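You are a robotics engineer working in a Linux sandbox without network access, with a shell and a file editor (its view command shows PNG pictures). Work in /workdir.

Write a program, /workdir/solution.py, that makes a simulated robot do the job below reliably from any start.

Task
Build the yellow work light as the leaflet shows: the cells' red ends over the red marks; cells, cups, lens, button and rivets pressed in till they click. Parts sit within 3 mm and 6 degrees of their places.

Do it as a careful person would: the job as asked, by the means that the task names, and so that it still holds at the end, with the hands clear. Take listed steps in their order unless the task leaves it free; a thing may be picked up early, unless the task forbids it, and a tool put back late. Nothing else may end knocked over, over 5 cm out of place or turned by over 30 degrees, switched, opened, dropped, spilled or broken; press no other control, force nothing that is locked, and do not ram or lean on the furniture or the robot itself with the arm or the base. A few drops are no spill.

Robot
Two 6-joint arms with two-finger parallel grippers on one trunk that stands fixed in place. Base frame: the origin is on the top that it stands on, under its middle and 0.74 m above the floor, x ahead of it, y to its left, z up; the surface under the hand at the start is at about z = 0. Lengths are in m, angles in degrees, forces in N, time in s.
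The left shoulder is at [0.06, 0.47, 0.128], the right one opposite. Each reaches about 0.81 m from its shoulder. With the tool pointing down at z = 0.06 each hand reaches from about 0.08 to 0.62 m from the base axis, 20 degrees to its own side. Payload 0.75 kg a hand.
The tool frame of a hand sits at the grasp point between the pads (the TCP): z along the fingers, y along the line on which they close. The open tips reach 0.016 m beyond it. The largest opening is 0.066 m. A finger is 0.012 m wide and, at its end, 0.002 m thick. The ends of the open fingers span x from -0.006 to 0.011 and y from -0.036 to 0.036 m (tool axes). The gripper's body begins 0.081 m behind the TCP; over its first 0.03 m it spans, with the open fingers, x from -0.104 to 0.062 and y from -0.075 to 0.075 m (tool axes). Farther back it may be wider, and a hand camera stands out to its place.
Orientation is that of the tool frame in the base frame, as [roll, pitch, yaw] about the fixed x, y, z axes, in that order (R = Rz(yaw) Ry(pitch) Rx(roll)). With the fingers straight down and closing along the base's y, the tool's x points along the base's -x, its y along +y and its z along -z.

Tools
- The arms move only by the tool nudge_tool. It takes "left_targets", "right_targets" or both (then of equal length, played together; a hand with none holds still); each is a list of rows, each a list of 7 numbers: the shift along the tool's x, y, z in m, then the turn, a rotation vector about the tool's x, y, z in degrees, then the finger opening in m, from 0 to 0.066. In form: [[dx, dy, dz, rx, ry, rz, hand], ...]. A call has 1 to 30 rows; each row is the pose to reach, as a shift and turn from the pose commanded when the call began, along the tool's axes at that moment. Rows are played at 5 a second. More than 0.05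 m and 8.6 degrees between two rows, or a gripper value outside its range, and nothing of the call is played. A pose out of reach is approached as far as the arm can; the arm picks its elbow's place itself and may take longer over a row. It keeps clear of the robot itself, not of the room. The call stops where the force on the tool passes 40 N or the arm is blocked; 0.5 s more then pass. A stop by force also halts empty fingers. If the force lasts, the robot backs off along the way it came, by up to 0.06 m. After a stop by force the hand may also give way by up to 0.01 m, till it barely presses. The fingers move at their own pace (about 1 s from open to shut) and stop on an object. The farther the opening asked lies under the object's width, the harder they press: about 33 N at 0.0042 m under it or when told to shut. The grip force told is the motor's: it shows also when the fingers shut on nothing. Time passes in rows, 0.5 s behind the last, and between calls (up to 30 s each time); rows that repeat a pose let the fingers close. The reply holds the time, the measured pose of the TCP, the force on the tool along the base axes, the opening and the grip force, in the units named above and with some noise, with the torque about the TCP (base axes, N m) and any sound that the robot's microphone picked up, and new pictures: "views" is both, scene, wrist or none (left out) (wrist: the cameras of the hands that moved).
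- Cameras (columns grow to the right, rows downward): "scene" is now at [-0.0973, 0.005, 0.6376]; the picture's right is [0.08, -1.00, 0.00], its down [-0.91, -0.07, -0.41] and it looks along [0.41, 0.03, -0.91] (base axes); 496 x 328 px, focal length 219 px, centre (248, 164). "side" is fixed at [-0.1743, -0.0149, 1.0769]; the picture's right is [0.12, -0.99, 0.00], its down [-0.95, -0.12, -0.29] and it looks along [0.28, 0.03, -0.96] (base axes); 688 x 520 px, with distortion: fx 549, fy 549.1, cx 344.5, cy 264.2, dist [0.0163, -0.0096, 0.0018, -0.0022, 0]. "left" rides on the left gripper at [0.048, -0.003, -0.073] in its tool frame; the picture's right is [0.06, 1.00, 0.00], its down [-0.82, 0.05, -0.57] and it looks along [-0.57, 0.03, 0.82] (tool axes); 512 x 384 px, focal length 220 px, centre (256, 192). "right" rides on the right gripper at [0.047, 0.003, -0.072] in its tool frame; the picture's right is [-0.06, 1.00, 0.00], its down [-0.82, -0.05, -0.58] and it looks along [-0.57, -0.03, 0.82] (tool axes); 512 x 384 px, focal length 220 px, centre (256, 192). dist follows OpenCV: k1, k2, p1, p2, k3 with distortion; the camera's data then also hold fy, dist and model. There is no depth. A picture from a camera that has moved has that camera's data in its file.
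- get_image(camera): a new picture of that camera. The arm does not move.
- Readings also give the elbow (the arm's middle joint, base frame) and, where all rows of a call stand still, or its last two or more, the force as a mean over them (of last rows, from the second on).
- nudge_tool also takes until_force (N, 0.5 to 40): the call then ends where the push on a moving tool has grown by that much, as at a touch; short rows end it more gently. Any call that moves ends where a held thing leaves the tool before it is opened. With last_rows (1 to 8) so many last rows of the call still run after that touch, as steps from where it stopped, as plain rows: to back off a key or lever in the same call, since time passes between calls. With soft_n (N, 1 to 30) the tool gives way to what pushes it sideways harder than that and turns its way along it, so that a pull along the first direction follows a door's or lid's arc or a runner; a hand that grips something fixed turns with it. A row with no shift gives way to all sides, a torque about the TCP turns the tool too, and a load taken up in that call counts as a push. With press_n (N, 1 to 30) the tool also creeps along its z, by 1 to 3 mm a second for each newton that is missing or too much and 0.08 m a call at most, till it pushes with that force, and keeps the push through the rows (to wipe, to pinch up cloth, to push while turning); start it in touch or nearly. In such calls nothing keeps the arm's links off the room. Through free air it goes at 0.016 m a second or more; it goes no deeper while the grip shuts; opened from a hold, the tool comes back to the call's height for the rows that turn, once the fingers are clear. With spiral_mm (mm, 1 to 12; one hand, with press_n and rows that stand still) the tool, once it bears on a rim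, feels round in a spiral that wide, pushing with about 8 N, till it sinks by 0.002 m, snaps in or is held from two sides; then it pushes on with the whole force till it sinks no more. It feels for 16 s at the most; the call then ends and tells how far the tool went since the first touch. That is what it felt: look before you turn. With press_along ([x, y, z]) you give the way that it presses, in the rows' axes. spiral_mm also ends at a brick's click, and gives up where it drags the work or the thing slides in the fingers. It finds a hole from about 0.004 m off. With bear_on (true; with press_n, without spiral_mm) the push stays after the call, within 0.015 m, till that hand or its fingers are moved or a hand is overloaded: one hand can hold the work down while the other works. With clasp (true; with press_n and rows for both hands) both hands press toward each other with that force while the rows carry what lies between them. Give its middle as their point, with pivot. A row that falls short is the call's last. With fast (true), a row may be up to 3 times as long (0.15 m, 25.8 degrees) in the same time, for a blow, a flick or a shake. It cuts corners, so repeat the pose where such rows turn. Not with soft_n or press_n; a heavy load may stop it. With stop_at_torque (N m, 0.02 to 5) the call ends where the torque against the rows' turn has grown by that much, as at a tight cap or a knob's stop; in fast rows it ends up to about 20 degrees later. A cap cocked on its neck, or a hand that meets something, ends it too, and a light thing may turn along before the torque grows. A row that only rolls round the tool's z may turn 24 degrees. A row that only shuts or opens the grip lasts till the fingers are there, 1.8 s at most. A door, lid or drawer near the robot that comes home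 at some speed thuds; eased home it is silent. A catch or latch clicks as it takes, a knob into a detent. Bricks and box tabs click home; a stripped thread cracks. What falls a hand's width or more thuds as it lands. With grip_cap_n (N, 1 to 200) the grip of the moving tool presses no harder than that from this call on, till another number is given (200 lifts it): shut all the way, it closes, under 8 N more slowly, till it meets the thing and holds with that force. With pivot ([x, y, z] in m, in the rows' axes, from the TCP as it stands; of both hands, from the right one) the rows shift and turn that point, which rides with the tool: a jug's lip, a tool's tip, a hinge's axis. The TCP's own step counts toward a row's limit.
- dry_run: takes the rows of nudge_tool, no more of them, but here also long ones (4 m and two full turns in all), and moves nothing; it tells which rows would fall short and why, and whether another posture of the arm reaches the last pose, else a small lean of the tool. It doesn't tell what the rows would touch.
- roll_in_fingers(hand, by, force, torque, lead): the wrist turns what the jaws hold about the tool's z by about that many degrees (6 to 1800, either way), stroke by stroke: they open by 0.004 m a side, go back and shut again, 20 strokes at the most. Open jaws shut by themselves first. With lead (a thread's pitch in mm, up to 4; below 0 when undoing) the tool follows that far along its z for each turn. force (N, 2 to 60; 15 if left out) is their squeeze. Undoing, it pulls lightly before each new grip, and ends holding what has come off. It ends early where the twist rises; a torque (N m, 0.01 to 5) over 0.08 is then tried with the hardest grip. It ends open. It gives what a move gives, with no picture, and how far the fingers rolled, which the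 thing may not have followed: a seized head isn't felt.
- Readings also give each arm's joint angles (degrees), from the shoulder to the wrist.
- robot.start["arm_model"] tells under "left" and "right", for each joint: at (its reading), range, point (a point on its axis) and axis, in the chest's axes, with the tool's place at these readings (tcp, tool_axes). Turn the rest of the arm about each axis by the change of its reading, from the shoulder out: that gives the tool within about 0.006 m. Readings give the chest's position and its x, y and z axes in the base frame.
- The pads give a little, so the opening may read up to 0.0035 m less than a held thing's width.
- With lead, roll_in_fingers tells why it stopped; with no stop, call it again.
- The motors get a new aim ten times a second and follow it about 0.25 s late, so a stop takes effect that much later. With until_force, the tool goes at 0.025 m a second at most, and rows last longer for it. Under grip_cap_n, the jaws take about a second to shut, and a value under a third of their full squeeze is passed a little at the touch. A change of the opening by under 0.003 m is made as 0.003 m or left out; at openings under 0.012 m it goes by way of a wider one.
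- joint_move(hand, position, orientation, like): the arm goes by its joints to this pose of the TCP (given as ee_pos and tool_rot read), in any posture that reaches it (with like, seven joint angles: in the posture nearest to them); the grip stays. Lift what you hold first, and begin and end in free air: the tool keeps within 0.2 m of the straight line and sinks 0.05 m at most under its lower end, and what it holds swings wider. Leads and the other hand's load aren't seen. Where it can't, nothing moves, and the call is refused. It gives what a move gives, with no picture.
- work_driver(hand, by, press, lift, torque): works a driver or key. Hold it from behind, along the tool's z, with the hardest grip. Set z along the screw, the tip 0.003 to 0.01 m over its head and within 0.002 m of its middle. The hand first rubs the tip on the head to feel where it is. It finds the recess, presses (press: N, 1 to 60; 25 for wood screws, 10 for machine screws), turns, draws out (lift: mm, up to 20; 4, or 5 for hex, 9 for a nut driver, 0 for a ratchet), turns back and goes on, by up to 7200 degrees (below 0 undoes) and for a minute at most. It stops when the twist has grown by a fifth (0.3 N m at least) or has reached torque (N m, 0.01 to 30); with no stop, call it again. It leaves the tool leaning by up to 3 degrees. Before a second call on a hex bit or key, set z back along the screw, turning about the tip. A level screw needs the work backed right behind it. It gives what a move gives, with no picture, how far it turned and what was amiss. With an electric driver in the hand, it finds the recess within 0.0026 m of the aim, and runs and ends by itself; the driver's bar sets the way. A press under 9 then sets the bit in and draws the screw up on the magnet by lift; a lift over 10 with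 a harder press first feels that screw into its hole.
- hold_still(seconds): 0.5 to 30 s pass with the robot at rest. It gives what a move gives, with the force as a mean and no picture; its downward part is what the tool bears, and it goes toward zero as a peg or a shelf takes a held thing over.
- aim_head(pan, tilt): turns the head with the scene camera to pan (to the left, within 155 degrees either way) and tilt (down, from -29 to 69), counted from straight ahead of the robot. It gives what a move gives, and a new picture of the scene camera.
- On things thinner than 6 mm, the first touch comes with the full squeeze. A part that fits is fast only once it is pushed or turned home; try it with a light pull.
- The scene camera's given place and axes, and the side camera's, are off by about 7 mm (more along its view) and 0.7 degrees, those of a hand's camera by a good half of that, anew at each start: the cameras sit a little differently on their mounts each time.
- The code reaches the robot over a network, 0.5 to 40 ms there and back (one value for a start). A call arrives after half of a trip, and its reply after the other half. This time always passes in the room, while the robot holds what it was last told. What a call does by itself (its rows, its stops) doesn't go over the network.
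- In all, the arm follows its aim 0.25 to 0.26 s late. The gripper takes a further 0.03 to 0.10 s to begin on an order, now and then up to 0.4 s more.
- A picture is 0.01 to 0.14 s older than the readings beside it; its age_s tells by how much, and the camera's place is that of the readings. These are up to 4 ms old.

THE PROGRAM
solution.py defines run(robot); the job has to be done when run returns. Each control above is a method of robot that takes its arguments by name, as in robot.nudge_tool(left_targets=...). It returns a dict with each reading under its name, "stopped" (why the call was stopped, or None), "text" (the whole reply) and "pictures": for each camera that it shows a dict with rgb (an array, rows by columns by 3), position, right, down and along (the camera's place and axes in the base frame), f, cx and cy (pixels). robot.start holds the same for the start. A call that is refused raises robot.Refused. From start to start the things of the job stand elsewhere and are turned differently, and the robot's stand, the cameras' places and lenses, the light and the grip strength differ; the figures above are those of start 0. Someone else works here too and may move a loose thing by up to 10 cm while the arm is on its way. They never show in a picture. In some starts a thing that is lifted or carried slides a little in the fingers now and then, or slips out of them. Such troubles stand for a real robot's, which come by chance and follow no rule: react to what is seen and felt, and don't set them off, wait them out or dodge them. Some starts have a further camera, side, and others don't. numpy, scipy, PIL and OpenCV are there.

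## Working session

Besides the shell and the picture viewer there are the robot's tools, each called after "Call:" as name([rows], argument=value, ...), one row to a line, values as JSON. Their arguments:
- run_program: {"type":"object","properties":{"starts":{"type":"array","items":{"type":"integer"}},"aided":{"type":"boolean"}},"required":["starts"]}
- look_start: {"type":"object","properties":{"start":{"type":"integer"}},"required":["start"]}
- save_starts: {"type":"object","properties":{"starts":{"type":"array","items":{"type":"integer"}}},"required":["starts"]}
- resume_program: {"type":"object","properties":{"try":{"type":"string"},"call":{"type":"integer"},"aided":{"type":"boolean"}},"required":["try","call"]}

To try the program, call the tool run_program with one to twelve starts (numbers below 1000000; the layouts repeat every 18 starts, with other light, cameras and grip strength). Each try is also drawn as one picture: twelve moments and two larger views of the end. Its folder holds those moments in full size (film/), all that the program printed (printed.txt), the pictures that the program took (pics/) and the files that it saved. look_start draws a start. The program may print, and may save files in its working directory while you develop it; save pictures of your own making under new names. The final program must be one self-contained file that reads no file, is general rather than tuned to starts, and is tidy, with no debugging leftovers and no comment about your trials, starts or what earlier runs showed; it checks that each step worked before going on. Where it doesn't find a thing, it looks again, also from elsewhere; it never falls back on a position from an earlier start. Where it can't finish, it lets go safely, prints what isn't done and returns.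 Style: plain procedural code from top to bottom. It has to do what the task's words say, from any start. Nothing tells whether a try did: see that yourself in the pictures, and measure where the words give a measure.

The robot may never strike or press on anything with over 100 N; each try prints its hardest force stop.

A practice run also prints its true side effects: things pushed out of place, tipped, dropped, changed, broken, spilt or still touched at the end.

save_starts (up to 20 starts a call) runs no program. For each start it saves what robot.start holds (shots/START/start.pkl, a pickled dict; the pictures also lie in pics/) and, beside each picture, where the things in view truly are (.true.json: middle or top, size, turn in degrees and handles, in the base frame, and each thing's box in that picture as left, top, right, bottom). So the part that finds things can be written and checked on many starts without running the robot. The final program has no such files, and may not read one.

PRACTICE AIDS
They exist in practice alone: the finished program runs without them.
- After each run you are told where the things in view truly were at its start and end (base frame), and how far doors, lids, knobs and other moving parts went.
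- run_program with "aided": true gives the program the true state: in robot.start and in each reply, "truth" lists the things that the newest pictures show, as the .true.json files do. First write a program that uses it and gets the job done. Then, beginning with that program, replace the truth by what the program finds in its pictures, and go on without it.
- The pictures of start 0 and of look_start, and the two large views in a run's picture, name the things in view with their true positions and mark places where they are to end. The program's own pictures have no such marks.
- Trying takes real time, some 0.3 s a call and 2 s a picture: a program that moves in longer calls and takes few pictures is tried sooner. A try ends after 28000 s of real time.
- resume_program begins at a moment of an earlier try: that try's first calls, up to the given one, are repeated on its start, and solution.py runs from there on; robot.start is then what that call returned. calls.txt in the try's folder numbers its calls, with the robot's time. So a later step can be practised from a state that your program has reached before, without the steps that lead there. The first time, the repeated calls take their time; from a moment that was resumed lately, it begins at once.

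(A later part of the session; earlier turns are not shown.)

```bash
cd /workdir; ps aux | grep mock | head; cat src/40_arms.py src/45_room.py src/47_moves.py
```

```text
agent     9063  0.0  0.0   7696  3144 ?        S    19:08   0:00 timeout 560 python3 tools/mock.py 0 4 5 7
agent     9177  0.0  0.0   4320  2696 ?        S    19:12   0:00 grep mock


# ---------------------------------------------------------------------------------------------
# The arms
# ---------------------------------------------------------------------------------------------

SHOULDERS = {"left": np.array([60, 470, 128.1]), "right": np.array([60, -470, 128.1])}
UPPER_ARM, ELBOW_OFFSET, FOREARM, WRIST_TO_TCP = 300.0, 59.55, 300.0, 199.8
LOWEST = np.array([-170, -98, 30, -170, 12, -172])
HIGHEST = np.array([170, 67, 174, 170, 123, 172])

# Friction holds a joint while its aim stays within SLACK of a point SAG beyond the joint's angle;
# the shoulder's share grows with the reach. A joint rests at the edge of that band after a RUN_UP.
# Under load it yields by GIVE degrees for each N m.
SLACK = np.array([0.14, 0.94, 0.37, 0.14, 0.15, 0.16])
SAG = np.array([0.0, -1.11, -0.44, 0.0, 0.0, 0.0])
RUN_UP = np.array([0.3, 0.7, 0.3, -0.6, -0.3, 0.5])
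DOWNWARD = np.array([0, 1, 1, 0, -1, 0])
GIVE = 1 / np.array([3.0, 5.8, 6.0, 1.4, 1.4, 0.7])


def forward(hand, q):
    """The tool's pose for the angles of waist, shoulder, elbow, forearm, wrist and hand."""
    return (shift(*SHOULDERS[hand]) @ turn(z=q[0]) @ turn(y=q[1]) @ shift(ELBOW_OFFSET, 0, UPPER_ARM) @ turn(y=q[2])
            @ shift(z=FOREARM) @ turn(z=q[3]) @ turn(y=q[4]) @ turn(z=q[5]) @ shift(z=WRIST_TO_TCP))


def inverse(hand, pose):
    wrist = pose[:3, 3] - WRIST_TO_TCP * pose[:3, 2] - SHOULDERS[hand]
    upper, bend = np.hypot(UPPER_ARM, ELBOW_OFFSET), np.arctan2(ELBOW_OFFSET, UPPER_ARM)
    knee = np.arccos(np.clip((wrist @ wrist - upper ** 2 - FOREARM ** 2) / (2 * upper * FOREARM), -1, 1))
    shoulder = (np.arctan2(np.hypot(*wrist[:2]), wrist[2]) - bend
                - np.arctan2(FOREARM * np.sin(knee), upper + FOREARM * np.cos(knee)))
    arm = np.array([heading(wrist), shoulder / RAD, (knee + bend) / RAD])
    rest = (turn(z=arm[0]) @ turn(y=arm[1] + arm[2])).T @ pose
    return np.r_[arm, heading(rest[:2, 2]), np.arccos(np.clip(rest[2, 2], -1, 1)) / RAD, heading(rest[2, :2] * (-1, 1))]


def joints_for(arm, pose):
    """The motors' angles that truly bring the tool to a pose."""
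    return inverse(arm["hand"], pose) - arm["offsets"]


def lead(q, sides):
    """How far beyond these angles the aims must lie for joints that move to these sides to get there."""
    reach = UPPER_ARM * np.sin(q[1] * RAD) + ELBOW_OFFSET * np.cos(q[1] * RAD) + FOREARM * np.sin((q[1] + q[2]) * RAD)
    return (SAG + SLACK * sides) * (1, reach / 500, 1, 1, 1, 1)


def in_range(q, margin=0.0):
    return bool(np.all(q > LOWEST + margin) and np.all(q < HIGHEST - margin))


def suits(arm, pose, margin):
    """Whether an arm reaches a pose with some degrees to spare, without stretching past the mast."""
    wrist = apply(pose, (0, 0, -WRIST_TO_TCP))
    return in_range(joints_for(arm, pose), margin) and (wrist[0] > 60 or wrist[1] * np.sign(SHOULDERS[arm["hand"]][1]) > 40)


def tool(arm):
    return forward(arm["hand"], arm["joints"] + arm["offsets"])


def read_pose(reply, hand):
    pose = shift(*np.array(reply[hand + "_ee_pos"]) * 1000)
    pose[:3, :3] = Rotation.from_euler("xyz", reply[hand + "_tool_rot"], degrees=True).as_matrix()
    return pose


def given_pose(picture):
    pose = shift(*np.array(picture["position"]) * 1000)
    pose[:3, :3] = Rotation.from_matrix(np.array([picture["right"], picture["down"], picture["along"]]).T).as_matrix()
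    return pose


def call(job, control, **details):
    """Works one of the robot's controls and takes in its readings."""
    try:
        reply = getattr(job["robot"], control)(**details)
    except job["robot"].Refused as refusal:
        raise Trouble(refusal)
    take_readings(job, reply)
    return reply


def take_readings(job, reply):
    job["clicks"] += any(sound in str(reply.get("heard")) for sound in ("snap", "click"))
    for hand, arm in job["arms"].items():
        arm["joints"] = inverse(hand, read_pose(reply, hand))
        arm["posture"] = reply[hand + "_joint angles"]
        arm["elbow"] = np.array(reply[hand + "_elbow"]) * 1000
        arm["opening"] = reply[hand + "_opening"] * 1000
        arm["force"] = np.array(reply.get(hand + "_mean force", reply[hand + "_force"]))


def rows_for(arm, aims):
    start = forward(arm["hand"], arm["aim"])
    steps = [step_between(start, forward(arm["hand"], aim)) for aim in aims]
    return {arm["hand"] + "_targets": [[*(step[:3] / 1000).tolist(), *step[3:].tolist(), arm["grip"] / 1000] for step in steps]}


def row_lengths(hand, way):
    """The steps along a way of joint angles, as shares of the longest row."""
    poses = [forward(hand, q) for q in way]
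    steps = np.array([step_between(a, b) for a, b in zip(poses, poses[1:])])
    return np.maximum(np.linalg.norm(steps[:, :3], axis=1) / 44, np.linalg.norm(steps[:, 3:], axis=1) / 7.6)


def play(job, arm, aims, **options):
    """Sends the arm through aims for its joints, one to a row, till the last or till it is stopped."""
    way = [arm["aim"], *aims]
    aims = np.vstack([np.linspace(a, b, int(length / 1.08) + 2)[1:] for a, b, length in zip(way, aims, row_lengths(arm["hand"], way))])
    for part in np.array_split(aims, -(-len(aims) // 22)):
        reply = call(job, "nudge_tool", **rows_for(arm, part), **options)
        arm["aim"] = part[-1]
        if reply["stopped"]:
            arm.update(aim=arm["joints"], adrift=True)
            break
    return reply


def reset_aim(job, arm):
    """Gives the motors a known aim, since all rows count from it."""
    pose = forward(arm["hand"], arm["joints"])
    arm.update(aim=arm["joints"], adrift=False)
    call(job, "joint_move", hand=arm["hand"], position=(pose[:3, 3] / 1000).tolist(), like=list(arm["posture"]),
         orientation=Rotation.from_matrix(pose[:3, :3]).as_euler("xyz", degrees=True).tolist())


def glide(hand, way, easing=0.4, pace=1.0):
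    """Spaces rows along a way of joint angles, so that the arm starts and ends gently."""
    way = np.vstack([np.linspace(a, b, int(abs(b - a).max() / 4) + 2)[:-1] for a, b in zip(way, way[1:])] + [way[-1]])
    lengths = np.r_[0, np.cumsum(row_lengths(hand, way))]
    marks = [0.0]
    while len(marks) == 1 or marks[-1] < lengths[-1]:
        marks.append(marks[-1] + min(pace, 0.4 + marks[-1], easing * (lengths[-1] - marks[-1] + easing / 8)))
    return list(np.array([np.interp(marks[1:], lengths, joint) for joint in way.T]).T)


# ---------------------------------------------------------------------------------------------
# Keeping clear of things
# ---------------------------------------------------------------------------------------------

FINGER = np.array([(x, y, 16.2 - depth) for depth in (0, 3, 6, 10, 14, 19, 25, 32, 40, 50, 62, 76)
                   for x in np.linspace(-1.5 - 0.36 * depth, 8.5 + 0.21 * depth, 3 + depth // 20)
                   for y in np.linspace(0.1 * depth, 1.6 + 0.42 * depth, 2 + depth // 30)])
BODY = np.array([(x, y, -81) for x in np.linspace(-104, 62, 11) for y in np.linspace(-75, 75, 10)]
                + [(x, y, -111) for x in (-104, -20, 62) for y in (-75, -25, 25, 75)]
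                + [(x, y, z) for x, z in ((48, -72), (65, -60), (78, -79), (65, -100)) for y in (-24, -8, 8, 24)]
                + [(x, y, z) for x in (-45, 45) for y in (-45, 45) for z in (-160, -230)])

# The robot's mast and arm bases, and the table beyond the work area on the right.
FIXTURES = [shape([cone(0, 0, 0, 20, 55, 55, "black")] + [cone(-0.3 * z, 0, z, z + 30, 36, 36, "black") for z in range(0, 400, 30)], 50),
            shape([box(-200, 900, -900, -570, 0, 120, "mat")], 500)]
FIXTURES += [shape([cone(x, y, 0, 25, 108, 108, "black"), cone(x, y, 25, 170, 60, 60, "black")], 50) for x, y, _ in SHOULDERS.values()]
LEAFLET, LEAFLET_LEAN = shape([box(0, 100, -212, 212, 0, 300, "white")], 500), turn(y=28)
WALL = shape([box(185, 300, -900, 900, 0, 900, "white")], 500)
ROUGH = 15


def hand_points(opening):
    return np.vstack([BODY] + [finger_points(FINGER, side, opening) for side in SIDES])


@cache
def skin(kind):
    """Points all over the space that a part takes up."""
    solid = SHAPES[kind]
    low, high = np.minimum(solid["low"], 0), solid["high"]
    points = np.stack(np.meshgrid(*(np.linspace(a, b, int((b - a) / 12) + 3) for a, b in zip(low, high))), -1).reshape(-1, 3)
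    points = points[np.any((points == low) | (points == high), axis=1)]
    if not len(solid["boxes"]):
        points[:, :2] /= np.maximum(np.linalg.norm(points[:, :2], axis=1, keepdims=True) / high[0], 1)
    return points


def corners(solid, margin=0):
    low, high = solid["low"] - margin, solid["high"] + margin
    return np.array([(x, y, z) for x in (low[0], high[0]) for y in (low[1], high[1]) for z in (low[2], high[2])])


def obstacles(job, *left_out):
    """What is in the way: each shape, the pose that leads into its axes, and how far off it may be."""
    found = [(solid, np.eye(4), doubt) for solid, doubt in zip(FIXTURES, (14, 0, 0, 0))]
    found += [(LEAFLET, inv(job["leaflet"] @ LEAFLET_LEAN), 8), (WALL, inv(job["leaflet"]), 8)]
    return found + [(shape_of(thing), inv(thing["pose"]), 0 if thing["sure"] else ROUGH) for thing in job["things"]
                    if not any(thing is other for other in left_out)]


def form_of(thing):
    """Off the table the lens shows its rounded rim too, and an upright rivet's flank lies in the shade."""
    if thing["kind"] == "lens" and thing["pose"][2, 3] > 12:
        return "raised lens"
    if thing["kind"] == "rivet" and thing["pose"][2, 2] > 0.7:
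        return "upright rivet"
    return thing["kind"]


def shape_of(thing):
    return thing.get("shape") or SHAPES[form_of(thing)]


def distances(solid, points):
    """How far points lie outside a shape; below zero inside it."""
    x, y, z0, z1, r0, r1 = solid["cones"].T
    beside = np.hypot(points[:, :1] - x, points[:, 1:2] - y) - np.maximum(r0, r1)
    above = np.maximum(z0 - points[:, 2:], points[:, 2:] - z1)
    gaps = np.concatenate([np.dstack([beside, above, np.full_like(above, -99)]),
                           np.maximum(solid["boxes"][:, :3] - points[:, None], points[:, None] - solid["boxes"][:, 3:])], axis=1)
    return (np.linalg.norm(np.maximum(gaps, 0), axis=2) + np.minimum(gaps.max(axis=2), 0)).min(axis=1)


def clearance(things, points, enough):
    """The least gap between the points and the obstacles, up to `enough`."""
    least = enough
    for solid, into, doubt in things:
        local, reach = apply(into, points), max(least, 0) + doubt
        near = np.all((local > solid["low"] - reach) & (local < solid["high"] + reach), axis=1)
        if near.any():
            least = min(least, distances(solid, local[near]).min() - doubt)
    return least


def ground_gaps(obstacle, points):
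    """How far points lie from the ground that an obstacle takes up."""
    solid, into, _ = obstacle
    local = apply(into, points)
    if len(solid["cones"]) and not len(solid["boxes"]):
        return distances(solid, local.reshape(-1, 3)).reshape(points.shape[:-1])
    return np.linalg.norm(np.maximum(np.maximum(solid["low"] - local, local - solid["high"]), 0), axis=-1)


# ---------------------------------------------------------------------------------------------
# Moving the hands
# ---------------------------------------------------------------------------------------------

def raised(pose, height):
    return shift(z=height) @ pose


def home(arm):
    return shift(290, 1.06 * SHOULDERS[arm["hand"]][1], 260) @ turn(y=180)


def moving_points(arm):
    points = hand_points(max(arm["opening"], arm["grip"]))
    return np.vstack([points, apply(arm["hold"], skin(arm["held"]["kind"]))]) if arm["held"] else points


def free_move(job, arm, aims):
    """Plays rows through free air."""
    reply = play(job, arm, aims)
    if reply["stopped"]:
        raise Trouble(reply["stopped"])
    arm["adrift"] |= bool(np.any(abs(arm["aim"] - arm["joints"] - lead(arm["joints"], 0)) > SLACK + 0.9))


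def within_reach(arm, pose):
    """Draws a pose toward the shoulder as far as it takes to keep the elbow bent."""
    inward = unit((SHOULDERS[arm["hand"]] - apply(pose, (0, 0, -WRIST_TO_TCP))) * (1, 1, 0))
    for _ in range(30):
        if joints_for(arm, pose)[2] > LOWEST[2] + 1:
            break
        pose = shift(*3 * inward) @ pose
    return pose


def route(arm, start, goal, points, level, bow):
    """Poses across the table, swung about the shoulder and bowed aside, with the lowest point above `level`."""
    ends = [within_reach(arm, raised(pose, max(0, level - apply(pose, points)[:, 2].min()))) for pose in (start, goal)]
    first, last = (joints_for(arm, pose) for pose in ends)
    lows = [apply(pose, points)[:, 2].min() for pose in ends]
    count = int(max((np.linalg.norm(goal[:3, 3] - start[:3, 3]) + np.linalg.norm(bow)) / 18, abs(last - first).max() / 10)) + 3
    poses = []
    for part in np.linspace(0, 1, count):
        pose = forward(arm["hand"], first + (last - first) * part + arm["offsets"])
        lift = np.interp(part, (0, 1), lows) - apply(pose, points)[:, 2].min()
        poses.append(within_reach(arm, shift(*np.multiply(bow, np.sin(np.pi * part)), lift) @ pose))
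    return poses


def find_route(job, arm, start, goal, margin):
    """The lowest clear way to above the goal, as joint angles, or None."""
    points, around = moving_points(arm), []
    for solid, into, doubt in obstacles(job, arm["held"]):
        ends = min(clearance([(solid, into, doubt)], apply(raised(pose, 100), points), margin + 2) for pose in (start, goal))
        around.append((solid, into, doubt - (margin + 2 - ends)))
    bows = [(0, 0)] + [(size * np.cos(a), size * np.sin(a)) for size in (50, 110) for a in np.arange(4) * np.pi / 2]
    for bow in bows:
        for level in (16, 30, 45, 60, 75, 100, 150) if bow == (0, 0) else (75, 130):
            poses = route(arm, start, raised(goal, 10), points, max(level, margin), bow)
            way = [joints_for(arm, pose) for pose in poses]
            if all(in_range(q, -2) for q in way) and abs(np.diff(way, axis=0)).max() < 40 and clearance(
                    around, np.vstack([apply(pose, points) for pose in poses[1:-1]]), margin) >= margin:
                return way
    return None


def travel(job, arm, goal, margin=14, easing=0.4):
    """Goes up, across, and straight down to the goal, if need be by way of the arm's home."""
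    if arm["adrift"]:
        rise(job, arm, 15)
        reset_aim(job, arm)
    way = find_route(job, arm, tool(arm), goal, margin)
    if way is None:
        legs = [find_route(job, arm, *ends, margin) for ends in ((tool(arm), home(arm)), (home(arm), goal))]
        if None in legs:
            raise Trouble("no clear way")
        way = legs[0] + legs[1]
    across = [q + lead(q, -DOWNWARD) for q in way]
    top = forward(arm["hand"], way[-1] + arm["offsets"])[2, 3] - goal[2, 3]
    down = [q + lead(q, DOWNWARD) for q in plumb_line(arm, goal, top)[::-1]]
    arm.update(bias=np.zeros(6), sides=DOWNWARD)
    free_move(job, arm, glide(arm["hand"], [arm["aim"], across[0]], 0.8) + glide(arm["hand"], across, 0.7)
              + glide(arm["hand"], across[-1:] + down, easing))
    check_hold(arm)


def plumb_line(arm, pose, height):
    """The joint angles along the way from a pose straight up."""
    return [joints_for(arm, within_reach(arm, raised(pose, z))) for z in np.linspace(0, height, int(height / 10) + 2)]


def aim_at(arm, q):
    """The aims that bring the joints to these angles, going on as they last came down."""
    return q + lead(q, arm["sides"]) + arm["bias"]


def run_up(job, arm, goal):
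    """Backs every joint off and brings it slowly onto a pose in free air, learning how far short it stays."""
    end, above = plumb_line(arm, goal, 7)
    arm["sides"] = np.sign(end - above + RUN_UP / 5)
    run, aim = end - above + arm["sides"] * abs(RUN_UP), aim_at(arm, end)
    back = end - run + lead(end, -arm["sides"]) + arm["bias"]
    free_move(job, arm, [back] * 2 + [aim - run * part for part in (1, 0.72, 0.46, 0.25, 0.1, 0.02, 0)])
    arm["bias"] = np.clip(arm["bias"] + 0.7 * (end - arm["joints"]), -1.5, 1.5)


def align(job, arm, goal, point, tolerance):
    """Comes onto a pose again and again, till a point of the tool is right over its place."""
    for attempt in range(6):
        miss = apply(tool(arm), point) - apply(goal, point)
        twist = np.linalg.norm(step_between(goal, tool(arm))[3:])
        if max(np.linalg.norm(miss[:2]), abs(miss[2]) / 4, twist * 1.4) < tolerance + 0.08 * attempt ** 2:
            return
        run_up(job, arm, goal)
    raise Trouble("the arm does not come onto its pose")


def height_over(arm, goal):
    return tool(arm)[2, 3] - goal[2, 3]


def sink(job, arm, goal):
    """Goes straight down to the goal in short steps, for as long as the tool follows."""
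    lag, clicks = 0.0, job["clicks"]
    while height_over(arm, goal) > 0.8:
        before = height_over(arm, goal)
        level = max(before - 6, 0) - lag
        start, end = arm["aim"], aim_at(arm, joints_for(arm, within_reach(arm, raised(goal, level))))
        reply = play(job, arm, [start + (end - start) * part for part in (0.4, 0.72, 0.92, 1)])
        lag = np.clip(0.7 * (height_over(arm, goal) - level), -1, 1.5)
        if reply["stopped"] or job["clicks"] > clicks or before - height_over(arm, goal) < 0.8:
            break


def rise(job, arm, height):
    """Goes straight up from where the tool is, each joint first taking up its slack."""
    line = plumb_line(arm, tool(arm), max(height, 5))
    line = [q + lead(q, np.clip((line[1] - line[0]) / 0.2, -1, 1)) for q in line]
    free_move(job, arm, line[:1] + glide(arm["hand"], line, 0.8, 0.5))


def set_grip(job, arm, opening):
    arm["grip"] = float(np.clip(opening, 0, 66))
    play(job, arm, [arm["aim"]] * 2)


def holding(arm):
    return abs(arm["opening"] + 1.5 - arm["width"]) < 4.5


def check_hold(arm):
    if arm["held"] and not holding(arm):
        raise Trouble("the %s is not in the fingers" % arm["held"]["kind"])


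def park(job, arm):
    if np.linalg.norm(tool(arm)[:3, 3] - home(arm)[:3, 3]) > 40:
        travel(job, arm, home(arm), easing=0.8)


def clear_hands(job):
    for arm in job["arms"].values():
        park(job, arm)
    return True
```

```bash
cd /workdir; cat src/50_survey.py src/60_look.py
```

```text
# ---------------------------------------------------------------------------------------------
# Searching the whole table
# ---------------------------------------------------------------------------------------------

GLANCES = ((0, 66), (20, 60), (-20, 60), (45, 62), (-45, 62), (0, 52))
CELL, MAP_HEIGHT = 2.0, 8.0
MAP = np.stack(np.meshgrid(np.arange(-90, 690, CELL), np.arange(-560, 620, CELL), [MAP_HEIGHT], indexing="ij"), -1)[:, :, 0]

# What to look for, from large to small: length, width, the height at which it shows, and the
# least match that counts.
FOOTPRINTS = {
    "back": (210, 60, 10, 0.4), "front": (214, 70, 17, 0.35), "stand": (180, 80, 6, 0.4), "strip": (144, 48, 8, 0.4),
    "lens": (142, 37, 8, 0.3), "cell": (65, 18, 9, 0.3), "button": (17, 17, 9, 0.2), "switch": (36, 36, 6, 0.15),
    "cup": (31, 31, 11, 0.2), "rivet": (13, 13, 6, 0.12),
}


def hide(view, points):
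    """Leaves out of a picture what lies within the outline of these points."""
    local = apply(inv(view["pose"]), points)
    if local[:, 2].min() > 20:
        cv2.fillConvexPoly(view["open"], cv2.convexHull(np.int32(np.clip(project(view, local), -5000, 5000))), 0)


def table_maps(view):
    """The table as seen from straight above: where it is in sight, and how much each spot looks like each thing."""
    local = apply(inv(view["pose"]), MAP)
    pixels = project(view, local)
    sight = np.float32((local[..., 2] > 50) & (local[..., 2] < 5.5 * view["f"]) & (sample(view["open"], pixels) > 0.99))
    features = sample(view["features"], pixels)
    for spread in (0.09, 0.05):
        mat = sight * np.exp(-((features / np.float32([4 * spread, spread, spread])) ** 2).sum(axis=2))
        features -= cv2.blur(features * mat[..., None], (51, 51)) / (cv2.blur(mat, (51, 51))[..., None] + 0.01)
    bright, warm, green = features.transpose(2, 0, 1)
    coloured = np.maximum(ramp(warm, 0.35, 0.6), ramp(abs(green), 0.08, 0.18))
    other = np.maximum(np.maximum(ramp(warm, 0.025, 0.09), ramp(abs(bright - 0.05), 0.15, 0.4)), coloured)
    plain = other * (1 - coloured)
    square = np.ones((11, 11))
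    seen = np.zeros_like(sight)
    bare = cv2.findNonZero(cv2.morphologyEx(np.uint8(sight * (other < 0.5)), cv2.MORPH_OPEN, square))
    if bare is not None:
        cv2.fillConvexPoly(seen, cv2.convexHull(bare), 1)
    seen = cv2.erode(seen, np.ones((5, 5))) * sight
    maps = {
        "leaflet": other * sight, "mat": (1 - other) * sight,
        "back": ramp(warm, 0.4, 0.7),
        "front": ramp(-bright, 0.35, 0.6),
        "stand": plain * ramp(-bright, -0.2, -0.05) * ramp(bright, -0.7, -0.5),
        "strip": plain * ramp(bright + warm, -0.1, 0.7),
        "lens": plain * ramp(bright, -0.1, 0.02),
        "cell": np.maximum(ramp(green, 0.08, 0.2) * ramp(bright, -0.7, -0.5), ramp(warm, 0.4, 0.7) * ramp(-green, 0.05, 0.15)),
        "button": ramp(warm, 0.35, 1.0),
        "switch": np.maximum(ramp(green, 0.05, 0.15), ramp(-bright, 0.3, 0.6)),
        "cup": plain * ramp(cv2.morphologyEx(bright, cv2.MORPH_GRADIENT, square), 0.1, 0.5),
        "rivet": (1 - coloured) * ramp(warm, 0.0, 0.08) * ramp(cv2.morphologyEx(bright, cv2.MORPH_TOPHAT, square), 0.03, 0.3) * ramp(bright, -0.05, 0.15),
    }
    return seen, {kind: np.float32(image) for kind, image in maps.items()}


def patch(along, across, length, width):
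    """Which spots lie on a footprint: a round one if it is as long as wide."""
    if length == width:
        return np.float32(np.hypot(along, across) <= length / 2)
    return np.float32((abs(along) <= length / 2) & (abs(across) <= width / 2))


def best_match(images, kernels):
    """The best place on the map for one kernel to each image; the kernels are keyed by their heading."""
    best = (-np.inf, None, None)
    for yaw, pair in kernels.items():
        scores = sum(cv2.filter2D(image, -1, kernel, borderType=cv2.BORDER_CONSTANT) for image, kernel in zip(images, pair))
        if scores.max() > best[0]:
            best = (scores.max(), MAP.reshape(-1, 3)[scores.argmax()], yaw)
    return best


def kernel_axes(size, yaw):
    x, y = np.meshgrid(*[np.arange(-(size // 4), size // 4 + 1) * CELL] * 2, indexing="ij")
    return x * np.cos(yaw * RAD) + y * np.sin(yaw * RAD), y * np.cos(yaw * RAD) - x * np.sin(yaw * RAD)


def on_level(view, point, height):
    """The point of that height which the camera sees in line with this one."""
    eye = view["pose"][:3, 3]
    return eye + (point - eye) * (height - eye[2]) / (point[2] - eye[2])


def find_leaflet(view):
    """The middle of the leaflet's foot, with x pointing away from the robot."""
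    _, maps = table_maps(view)
    kernels = {}
    for yaw in np.arange(-15, 15.1, 1.5):
        along, across = kernel_axes(500, yaw)
        sheet, before = patch(along - 6, across, 12, 420), patch(along + 6, across, 12, 420)
        beside = patch(along - 6, abs(across) - 226, 12, 26)
        kernels[yaw] = (sheet / sheet.sum(), 0.7 * before / before.sum() + 0.3 * beside / beside.sum())
    score, point, yaw = best_match((maps["leaflet"], maps["mat"]), kernels)
    return flat(*on_level(view, point, 0)[:2], yaw) if score > 1.35 else None


def find_things(seen, maps, view, wanted, refuted=(), stands=()):
    """The kinds and rough places of up to so many things of each kind, except where they proved not to be."""
    free, stand, found = seen.copy(), np.zeros_like(seen), []
    for known in stands:
        stand = patch(*apply(inv(known["pose"]), MAP).transpose(2, 0, 1)[:2], 192, 92)
    for kind, point in refuted:
        maps[kind] *= np.linalg.norm(MAP[..., :2] - point, axis=2) > 22
    for kind, (length, width, height, least) in FOOTPRINTS.items():
        kernels = {}
        for yaw in range(0, 180, 6) if length > width else (0,):
            along, across = kernel_axes(length + 40, yaw)
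            inside = patch(along, across, length, width)
            ring = patch(along, across, length + 20, width + 20) - patch(along, across, length + 4, width + 4)
            kernels[yaw] = (inside / inside.sum(), -0.7 * ring / ring.sum())
        for _ in range(wanted.get(kind, 0)):
            usable = free if kind in ("cell", "button", "switch", "rivet") else free * (1 - stand)
            score, point, yaw = best_match((maps[kind] * usable, np.maximum(maps[kind] * usable, 0.4 * (1 - seen))), kernels)
            if score < least:
                break
            found.append({"kind": kind, "pose": flat(*on_level(view, point, height)[:2], yaw) @ lying(kind), "sure": False})
            along, across, _ = apply(inv(flat(*point[:2], yaw)), MAP).transpose(2, 0, 1)
            cover = patch(along, across, length + 12, width + 12)
            if kind in ("back", "front"):
                beyond = patch(along, across, length + 70, width + 12) * cv2.dilate(np.float32(maps[kind] > 0.5), np.ones((5, 5)))
                cover = np.maximum(cover, beyond)
            stand, free = (cover, free) if kind == "stand" else (stand, free * (1 - cover))
    return found


def cube(middle, *half):
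    return middle + np.array([(i, j, k) for i in SIDES for j in SIDES for k in SIDES]) * half


def hide_room(job, view):
    """Leaves out of a picture the leaflet, the wall and the robot."""
    hide(view, apply(job["leaflet"], [(x, 214 * side, z) for x, z in ((-3, 0), (150, 270), (195, 0)) for side in SIDES]))
    for y in range(-750, 750, 150):
        hide(view, apply(job["leaflet"], cube((290, y + 75, 0), 105, 76, 0)))
    hide(view, np.vstack([cube((0, 0, 5), 55, 55, 5), cube((-150, 0, 400), 25, 25, 1)]))
    for hand, arm in job["arms"].items():
        shoulder, wrist, a = SHOULDERS[hand], apply(tool(arm), (0, 0, -WRIST_TO_TCP)), np.arange(0, 360, 30) * RAD
        foot = [np.c_[shoulder[0] + 108 * np.cos(a), shoulder[1] + 108 * np.sin(a), z + 0 * a] for z in (0, 20)]
        hide(view, np.vstack(foot + [cube(shoulder, 35), cube(shoulder - (120, 0, 90), 45)]))
        hide(view, np.vstack([cube(shoulder, 30), cube(arm["elbow"], 30)]))
        hide(view, np.vstack([cube(wrist, 40), cube(arm["elbow"], 40)]))
        hide(view, apply(tool(arm), cube((-20, 0, -90), 85, 80, 110)))


def take_stock(job, view):
    """Takes from a picture anew all the things that have not been made sure of."""
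    hide_room(job, view)
    for thing in job["things"]:
        if thing["sure"] and thing["kind"] != "stand":
            hide(view, apply(thing["pose"], corners(shape_of(thing), 8)))
    seen, maps = table_maps(view)
    job["things"] = [thing for thing in job["things"] if thing["sure"]
                     or not seen.flat[np.linalg.norm(MAP - thing["pose"][:3, 3], axis=2).argmin()]]
    wanted = {kind: count - len(things_of(job, kind)) for kind, count in job["left"].items()}
    job["things"] += find_things(seen, maps, view, wanted, job["refuted"], things_of(job, "stand"))


def things_of(job, kind):
    return [thing for thing in job["things"] if thing["kind"] == kind]


def scene_view(job, pan, tilt):
    picture = call(job, "aim_head", pan=pan, tilt=tilt)["pictures"]["scene"]
    return make_view(picture, shift(*job["bias"]) @ given_pose(picture))


def glimpse(job, kind, otherwise):
    """The rough pose at which the head's camera sees a thing of this kind, if it sees one."""
    clear_hands(job)
    view = scene_view(job, *GLANCES[0])
    hide_room(job, view)
    found = find_things(*table_maps(view), view, {kind: 1})
    return found[0]["pose"] if found else otherwise


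def survey(job, kind):
    """Looks the table over with the head's camera, turning it till a thing of this kind is known."""
    clear_hands(job)
    for pan, tilt in GLANCES:
        view = scene_view(job, pan, tilt)
        if not job["leaflet seen"]:
            leaflet = find_leaflet(view)
            if leaflet is None:
                continue
            job["leaflet"], job["leaflet seen"] = leaflet, True
        take_stock(job, view)
        if things_of(job, kind):
            return


# ---------------------------------------------------------------------------------------------
# Close looks with a hand's camera
# ---------------------------------------------------------------------------------------------

REACHES = (6, 4, 3, 2.5, 2, 2)
ROUND = ("cup", "button")


def nominal_mount(hand):
    side = np.sign(SHOULDERS[hand][1])
    right, along = unit(np.array([0.0595 * side, 0.998, 0])), unit(np.array([-0.574, 0.0343 * side, 0.818]))
    mount = shift(47.5, -3 * side, -72.5)
    mount[:3, :3] = Rotation.from_matrix(np.array([right, np.cross(along, right), along]).T).as_matrix()
    return mount


def look(job, arm):
    picture = play(job, arm, [arm["aim"]], views="wrist")["pictures"][arm["hand"]]
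    view = make_view(picture, tool(arm) @ arm["mount"])
    hide_fingers(view, arm["mount"], arm["opening"])
    arm["optics"] = {key: view[key] for key in ("f", "centre", "open")}
    if arm["held"]:
        arm["held"]["pose"] = tool(arm) @ arm["hold"]
    return dict(view, picture=picture)


def neighbours(job, thing):
    return [(shape_of(other), other["pose"]) for other in job["things"] if other is not thing and other["sure"]
            and np.linalg.norm(other["pose"][:2, 3] - thing["pose"][:2, 3]) < 45 + reach_of(other) + reach_of(thing)]


def reach_of(thing):
    return FOOTPRINTS[thing["kind"]][0] / 2


def on_light(job, kind, pose):
    if kind in ("back", "stand"):
        return False
    x, y, z = apply(inv(job["back"]["pose"]), pose[:3, 3])
    return abs(x) < 105 and abs(y) < 28 and z > 8


def resting(job, kind, pose):
    """The belief that a thing rests on the table, the stand or the light, about where the pose puts it."""
    if on_light(job, kind, pose):
        return belief(pose, (6, 6, 3, 3, 3, 5 if len(SHAPES[kind]["boxes"]) else 0.1), pose)
    foot = pose @ inv(lying(kind))
    gap = min([np.linalg.norm(np.maximum(abs(apply(inv(stand["pose"]), foot[:3, 3])[:2]) - (90, 40), 0))
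               for stand in things_of(job, "stand") if kind != "stand"], default=99)
    leaning = kind == "cell" and gap < 33
    level = flat(foot[0, 3], foot[1, 3], heading(foot[:, 0]), 6 if gap == 0 else 2 * leaning)
    spread = (20, 20, 2.5 if gap < 10 or leaning else 1, 0.5, 8 if leaning else 0.5, 0.1 if kind in ROUND else 15)
    return belief(level @ lying(kind), spread, level)


def search_turns(job, thing, radius):
    """By which angles a thing may be turned from how it is thought to lie."""
    kind = thing["kind"]
    if kind in ROUND or radius < 20 or on_light(job, kind, thing["pose"]):
        return (0,)
    circle = 180 if kind in ("switch", "lens") else 360
    if radius > 50 or kind in ("switch", "rivet"):
        return range(0, circle, 6 if reach_of(thing) > 50 else 15)
    return [flip + yaw for flip in range(0, 180 if thing["sure"] else circle, 180) for yaw in (0, -4, 4, -8, 8)]


def pictured(job, pose):
    """Whether a find lies behind the leaflet's foot, and so is only a drawing on it."""
    x, y, _ = apply(inv(job["leaflet"]), pose[:3, 3])
    return x > 15 and abs(y) < 205


def best_fit(job, view, thing, radius):
    """Seeks a thing within `radius` of where it is thought to be."""
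    kind, solid, others = thing["kind"], shape_of(thing), neighbours(job, thing)
    view = dict(view, open=view["open"].copy())
    for twin in things_of(job, kind):
        if twin is not thing and twin["sure"] and (radius > 28 or not thing["sure"]):
            hide(view, apply(twin["pose"], skin(kind)))
    starts = [slide(view, solid, footing(thing) @ turn(z=yaw) @ lying(kind), radius, others)
              for yaw in search_turns(job, thing, radius)]
    fits = []
    for _, pose in sorted(starts, key=lambda start: pictured(job, start[1]) - start[0])[:3]:
        level, certainty = resting(job, kind, pose)
        fits.append(refine(view, solid, pose, (shift(*(thing["pose"] - level)[:2, 3]) @ level, certainty), others, REACHES))
    return max(fits, key=merit)


def locate(job, view, thing, radius):
    """Sets a thing's pose from a picture, and tells whether it was found there."""
    fit = best_fit(job, view, thing, radius)
    found = fit["score"] > (0.48 if reach_of(thing) > 30 else 0.55) and fit["count"] > 9 and not pictured(job, fit["pose"])
    if found:
        thing.update(pose=fit["pose"], sure=True, certainty=fit["certainty"])
    return found


def in_sight(view, thing):
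    """The share of a thing that lies in the open part of a picture."""
    local = apply(inv(view["pose"]) @ thing["pose"], skin(thing["kind"]))
    return np.mean(sample(view["open"], project(view, local)) * (local[:, 2] > 30) * (np.linalg.norm(local, axis=1) < 330))


def locate_around(job, view, point):
    """Finds the things near a point that are known only roughly."""
    for thing in sorted(job["things"], key=lambda thing: -reach_of(thing)):
        near = np.linalg.norm(thing["pose"][:2, 3] - point[:2]) < 130 + reach_of(thing)
        if near and not thing["sure"] and in_sight(view, thing) > (0.5 if reach_of(thing) > 50 else 0.9):
            locate(job, view, thing, 28)


def viewpoints(job, arm, point, distance, leans, margin=12):
    """The clear poses from which the camera sees a point from above, with their joint angles and leans."""
    points, around, found = moving_points(arm), obstacles(job, arm["held"]), []
    for lean, roll in leans:
        for yaw in range(0, 360, 30):
            pose = shift(*point) @ turn(z=yaw) @ turn(y=180 - lean) @ turn(x=roll) @ shift(0.14 * distance - 47.5, 0, 72.5 - distance)
            q, swept = joints_for(arm, pose), apply(pose, points)
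            if suits(arm, pose, 5) and swept[:, 2].min() > 30 + margin and clearance(around, swept, margin) >= margin:
                found.append((pose, q, np.hypot(lean, roll)))
    return found


def look_at(job, arm, thing, distance=165, margin=12):
    """Takes a picture of a thing, a long one lying across it."""
    def cost(choice):
        pose, q, lean = choice
        lengthwise = abs(pose[:3, 0] @ footing(thing)[:3, 0]) * (reach_of(thing) > 30)
        return lean / 12 + abs(q - arm["joints"])[3:].max() / 150 + abs(q[5]) / 150 + 3 * lengthwise ** 2

    for leans in (((0, 0), (15, 0), (0, -15), (0, 15)), ((30, 0), (15, -25), (15, 25), (-15, 0), (42, 0))):
        for farther in (0, 45):
            choices = viewpoints(job, arm, footing(thing)[:3, 3], distance + farther, leans, margin)
            if choices:
                travel(job, arm, min(choices, key=cost)[0], margin, 0.7)
                return look(job, arm)
    raise Trouble("the %s cannot be looked at" % thing["kind"])


def nearer_arm(job, thing):
    return min(job["arms"].values(), key=lambda arm: np.linalg.norm(SHOULDERS[arm["hand"]] - thing["pose"][:3, 3]) - 150 * arm["known"])


def take_turn(job, arm):
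    for other in job["arms"].values():
        if other is not arm:
            park(job, other)


def forget(job, thing):
    job["things"] = [other for other in job["things"] if other is not thing]


def seek(job, arm, thing):
    """Looks closely at a thing and at what lies round it, and from farther off if it is not where it was."""
    take_turn(job, arm)
    for distance, radius in ((165, 28), (215, 50), (255, 110)):
        view = look_at(job, arm, thing, distance + reach_of(thing) / 5)
        found = locate(job, view, thing, radius)
        locate_around(job, view, thing["pose"][:3, 3])
        if found:
            return radius < 50 or locate(job, look_at(job, arm, thing, 165 + reach_of(thing) / 5), thing, 28)
    return False


def sweep(job, kind):
    """Looks the table over with the hands' cameras, spot by spot, till a thing of this kind is known."""
    for x, y in ((x, y * side) for side in SIDES[::-1] for x, y in ((170, 110), (370, 110), (400, 370), (190, 290))):
        spot = {"kind": kind, "pose": shift(x, y) @ lying(kind)}
        arm = nearer_arm(job, spot)
        take_turn(job, arm)
        take_stock(job, look_at(job, arm, spot, 280))
        if things_of(job, kind):
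            return


def inspect(job, arm, thing):
    """Makes sure of a loose thing. One that is not there, or never was where a hand can go, is forgotten."""
    try:
        found = seek(job, arm, thing)
    except Trouble:
        if thing["sure"]:
            raise
        found = False
    if not found:
        forget(job, thing)
        job["refuted"].append((thing["kind"], footing(thing)[:2, 3]))
    return found


def find_hold(job, arm, view):
    """Measures how the part sits in the fingers. That it has slid or pivoted is believed only if that fits clearly better."""
    thing, pose, pads = arm["held"], tool(arm) @ arm["hold"], tool(arm) @ shift(3.5, 0, 10)
    thing["pose"], long = pose, reach_of(thing) > 30
    solid, others = shape_of(thing), neighbours(job, thing)
    axes = pads @ turn(y=heading(-pads[2, (2, 0)]))
    starts = [slide(view, solid, pads @ turn(y=pitch) @ inv(pads) @ pose, 10 if long else 6, others, axes[:3, (0, 2)].T * [[long], [1]])
              for pitch in ((0, -5, 5, -10, 10, -15, 15) if long else (0,))]
    fits = [(1.12, refine(view, solid, pose, belief(pose, (0.5 + 0.5 * long, 0.25, 0.4, 0.5, 0.5, 0.5), axes), others, REACHES))]
    spread = (2, 0.25, 1.5, 0.5, 2, 0.5) if long else (0.4, 0.25, 1.5, 0.5, 0.5, 0.5)
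    for _, start in [(0, pose)] + sorted(starts, key=lambda start: -start[0])[:2]:
        fits.append((1, refine(view, solid, start, belief(start, spread, axes), others, REACHES)))
    fit = max(fits, key=lambda pair: pair[0] * merit(pair[1]))[1]
    if fit["score"] > 0.45:
        thing["pose"], arm["hold"] = fit["pose"], inv(tool(arm)) @ fit["pose"]


# ---------------------------------------------------------------------------------------------
# Learning where an arm truly is, from pictures of the light's back
# ---------------------------------------------------------------------------------------------

def solve_arm(arm, sightings, place, spread):
    """The joints' offsets and the camera's seat that explain the sightings, and the back's place with them."""
    def mounted(x):
        return stepped(TIP, x[9:]) @ inv(TIP) @ arm["first mount"]

    def misses(x):
        eye, back = mounted(x), flat(*(place + x[:3]))
        return np.concatenate([weights @ step_between(seen, inv(forward(arm["hand"], q + x[3:9]) @ eye) @ back)
                               for q, seen, weights in sightings] + [x / spreads])

    spreads = np.r_[spread, spread, spread / 3, 1, 1.5, 1.5, 3, 3, 3, 0.2, 0.2, 0.4, 0.5, 0.5, 0.3]
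    x = least_squares(misses, least_squares(misses, np.zeros(15), method="lm").x, loss="soft_l1", f_scale=2, x_scale="jac", max_nfev=15).x
    arm["offsets"], arm["mount"] = x[3:9], mounted(x)
    return flat(*(place + x[:3])), np.sqrt(np.mean(misses(x) ** 2))


def sight_back(job, arm, view, radius, turns, heights):
    """The back's pose in a picture, without trusting the arm: as a pose, and as a sighting for solve_arm."""
    back = job["back"]
    starts = [slide(view, shape_of(back), raised(back["pose"], z) @ turn(z=yaw), radius) for yaw in turns for z in heights]
    fits = [refine(view, shape_of(back), pose, belief(pose, (30, 30, 30, 10, 10, 10)), reaches=(9, 7, 6) + REACHES)
            for _, pose in sorted(starts, key=lambda start: -start[0])[:4]]
    fit = max(fits, key=merit)
    if fit["score"] < 0.5 or fit["count"] < 40:
        return None, None
    noise = 0.3 * np.linalg.inv(fit["certainty"] + 1e-4 * np.eye(6)) + np.diag([0.2, 0.2, 0.2, 0.05, 0.05, 0.05]) ** 2
    return fit["pose"], (arm["joints"], inv(view["pose"]) @ fit["pose"], np.linalg.inv(np.linalg.cholesky(noise)))


def spread_out(choices, count):
    """So many viewpoints whose wrists differ most, in the order of the hand's turn."""
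    wrists = np.array([q[3:] * (1, 1.5, 0.35) for _, q, _ in choices])
    chosen = [int(np.linalg.norm(wrists - wrists.mean(axis=0), axis=1).argmax())]
    while len(chosen) < min(count, len(choices)):
        chosen.append(int(np.linalg.norm(wrists[:, None] - wrists[chosen], axis=2).min(axis=1).argmax()))
    return sorted((choices[number] for number in chosen), key=lambda choice: choice[1][5])


def calibrate(job, arm):
    """Tells whether the arm is known now; if not, all stays as it was."""
    back, before = job["back"], job["back"]["pose"]
    take_turn(job, arm)
    view = look_at(job, arm, back, 215, 30)
    arm["mount"] = arm["first mount"] = fit_mount(view["picture"], nominal_mount(arm["hand"]), arm["opening"])
    turns = [flip + yaw for flip in (0, 180) for yaw in (-8, -4, 0, 4, 8)]
    pose, sighting = sight_back(job, arm, look(job, arm), 66, turns, (-12, 0, 12))
    if pose is None:
        return False
    known, spread = (before, 0.6) if back["sure"] else (pose, 100)
    place, sightings = np.r_[known[:2, 3], heading(known[:, 0])], [sighting]
    back["pose"], misfit = solve_arm(arm, sightings, place, spread)
    leans = ((0, 0), (22, 0), (-12, 0), (8, -20), (8, 20))
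    for goal, _, _ in spread_out(viewpoints(job, arm, raised(back["pose"], 15)[:3, 3], 175, leans, 18), 6):
        travel(job, arm, goal, 15, 0.6)
        pose, sighting = sight_back(job, arm, look(job, arm), 30, (-3, 0, 3), (0,))
        if pose is not None:
            sightings.append(sighting)
            back["pose"], misfit = solve_arm(arm, sightings, place, spread)
    if len(sightings) >= 4 and misfit < 4:
        back["sure"] = arm["known"] = True
    else:
        back["pose"], arm["offsets"] = before, np.zeros(6)
    return arm["known"]
```

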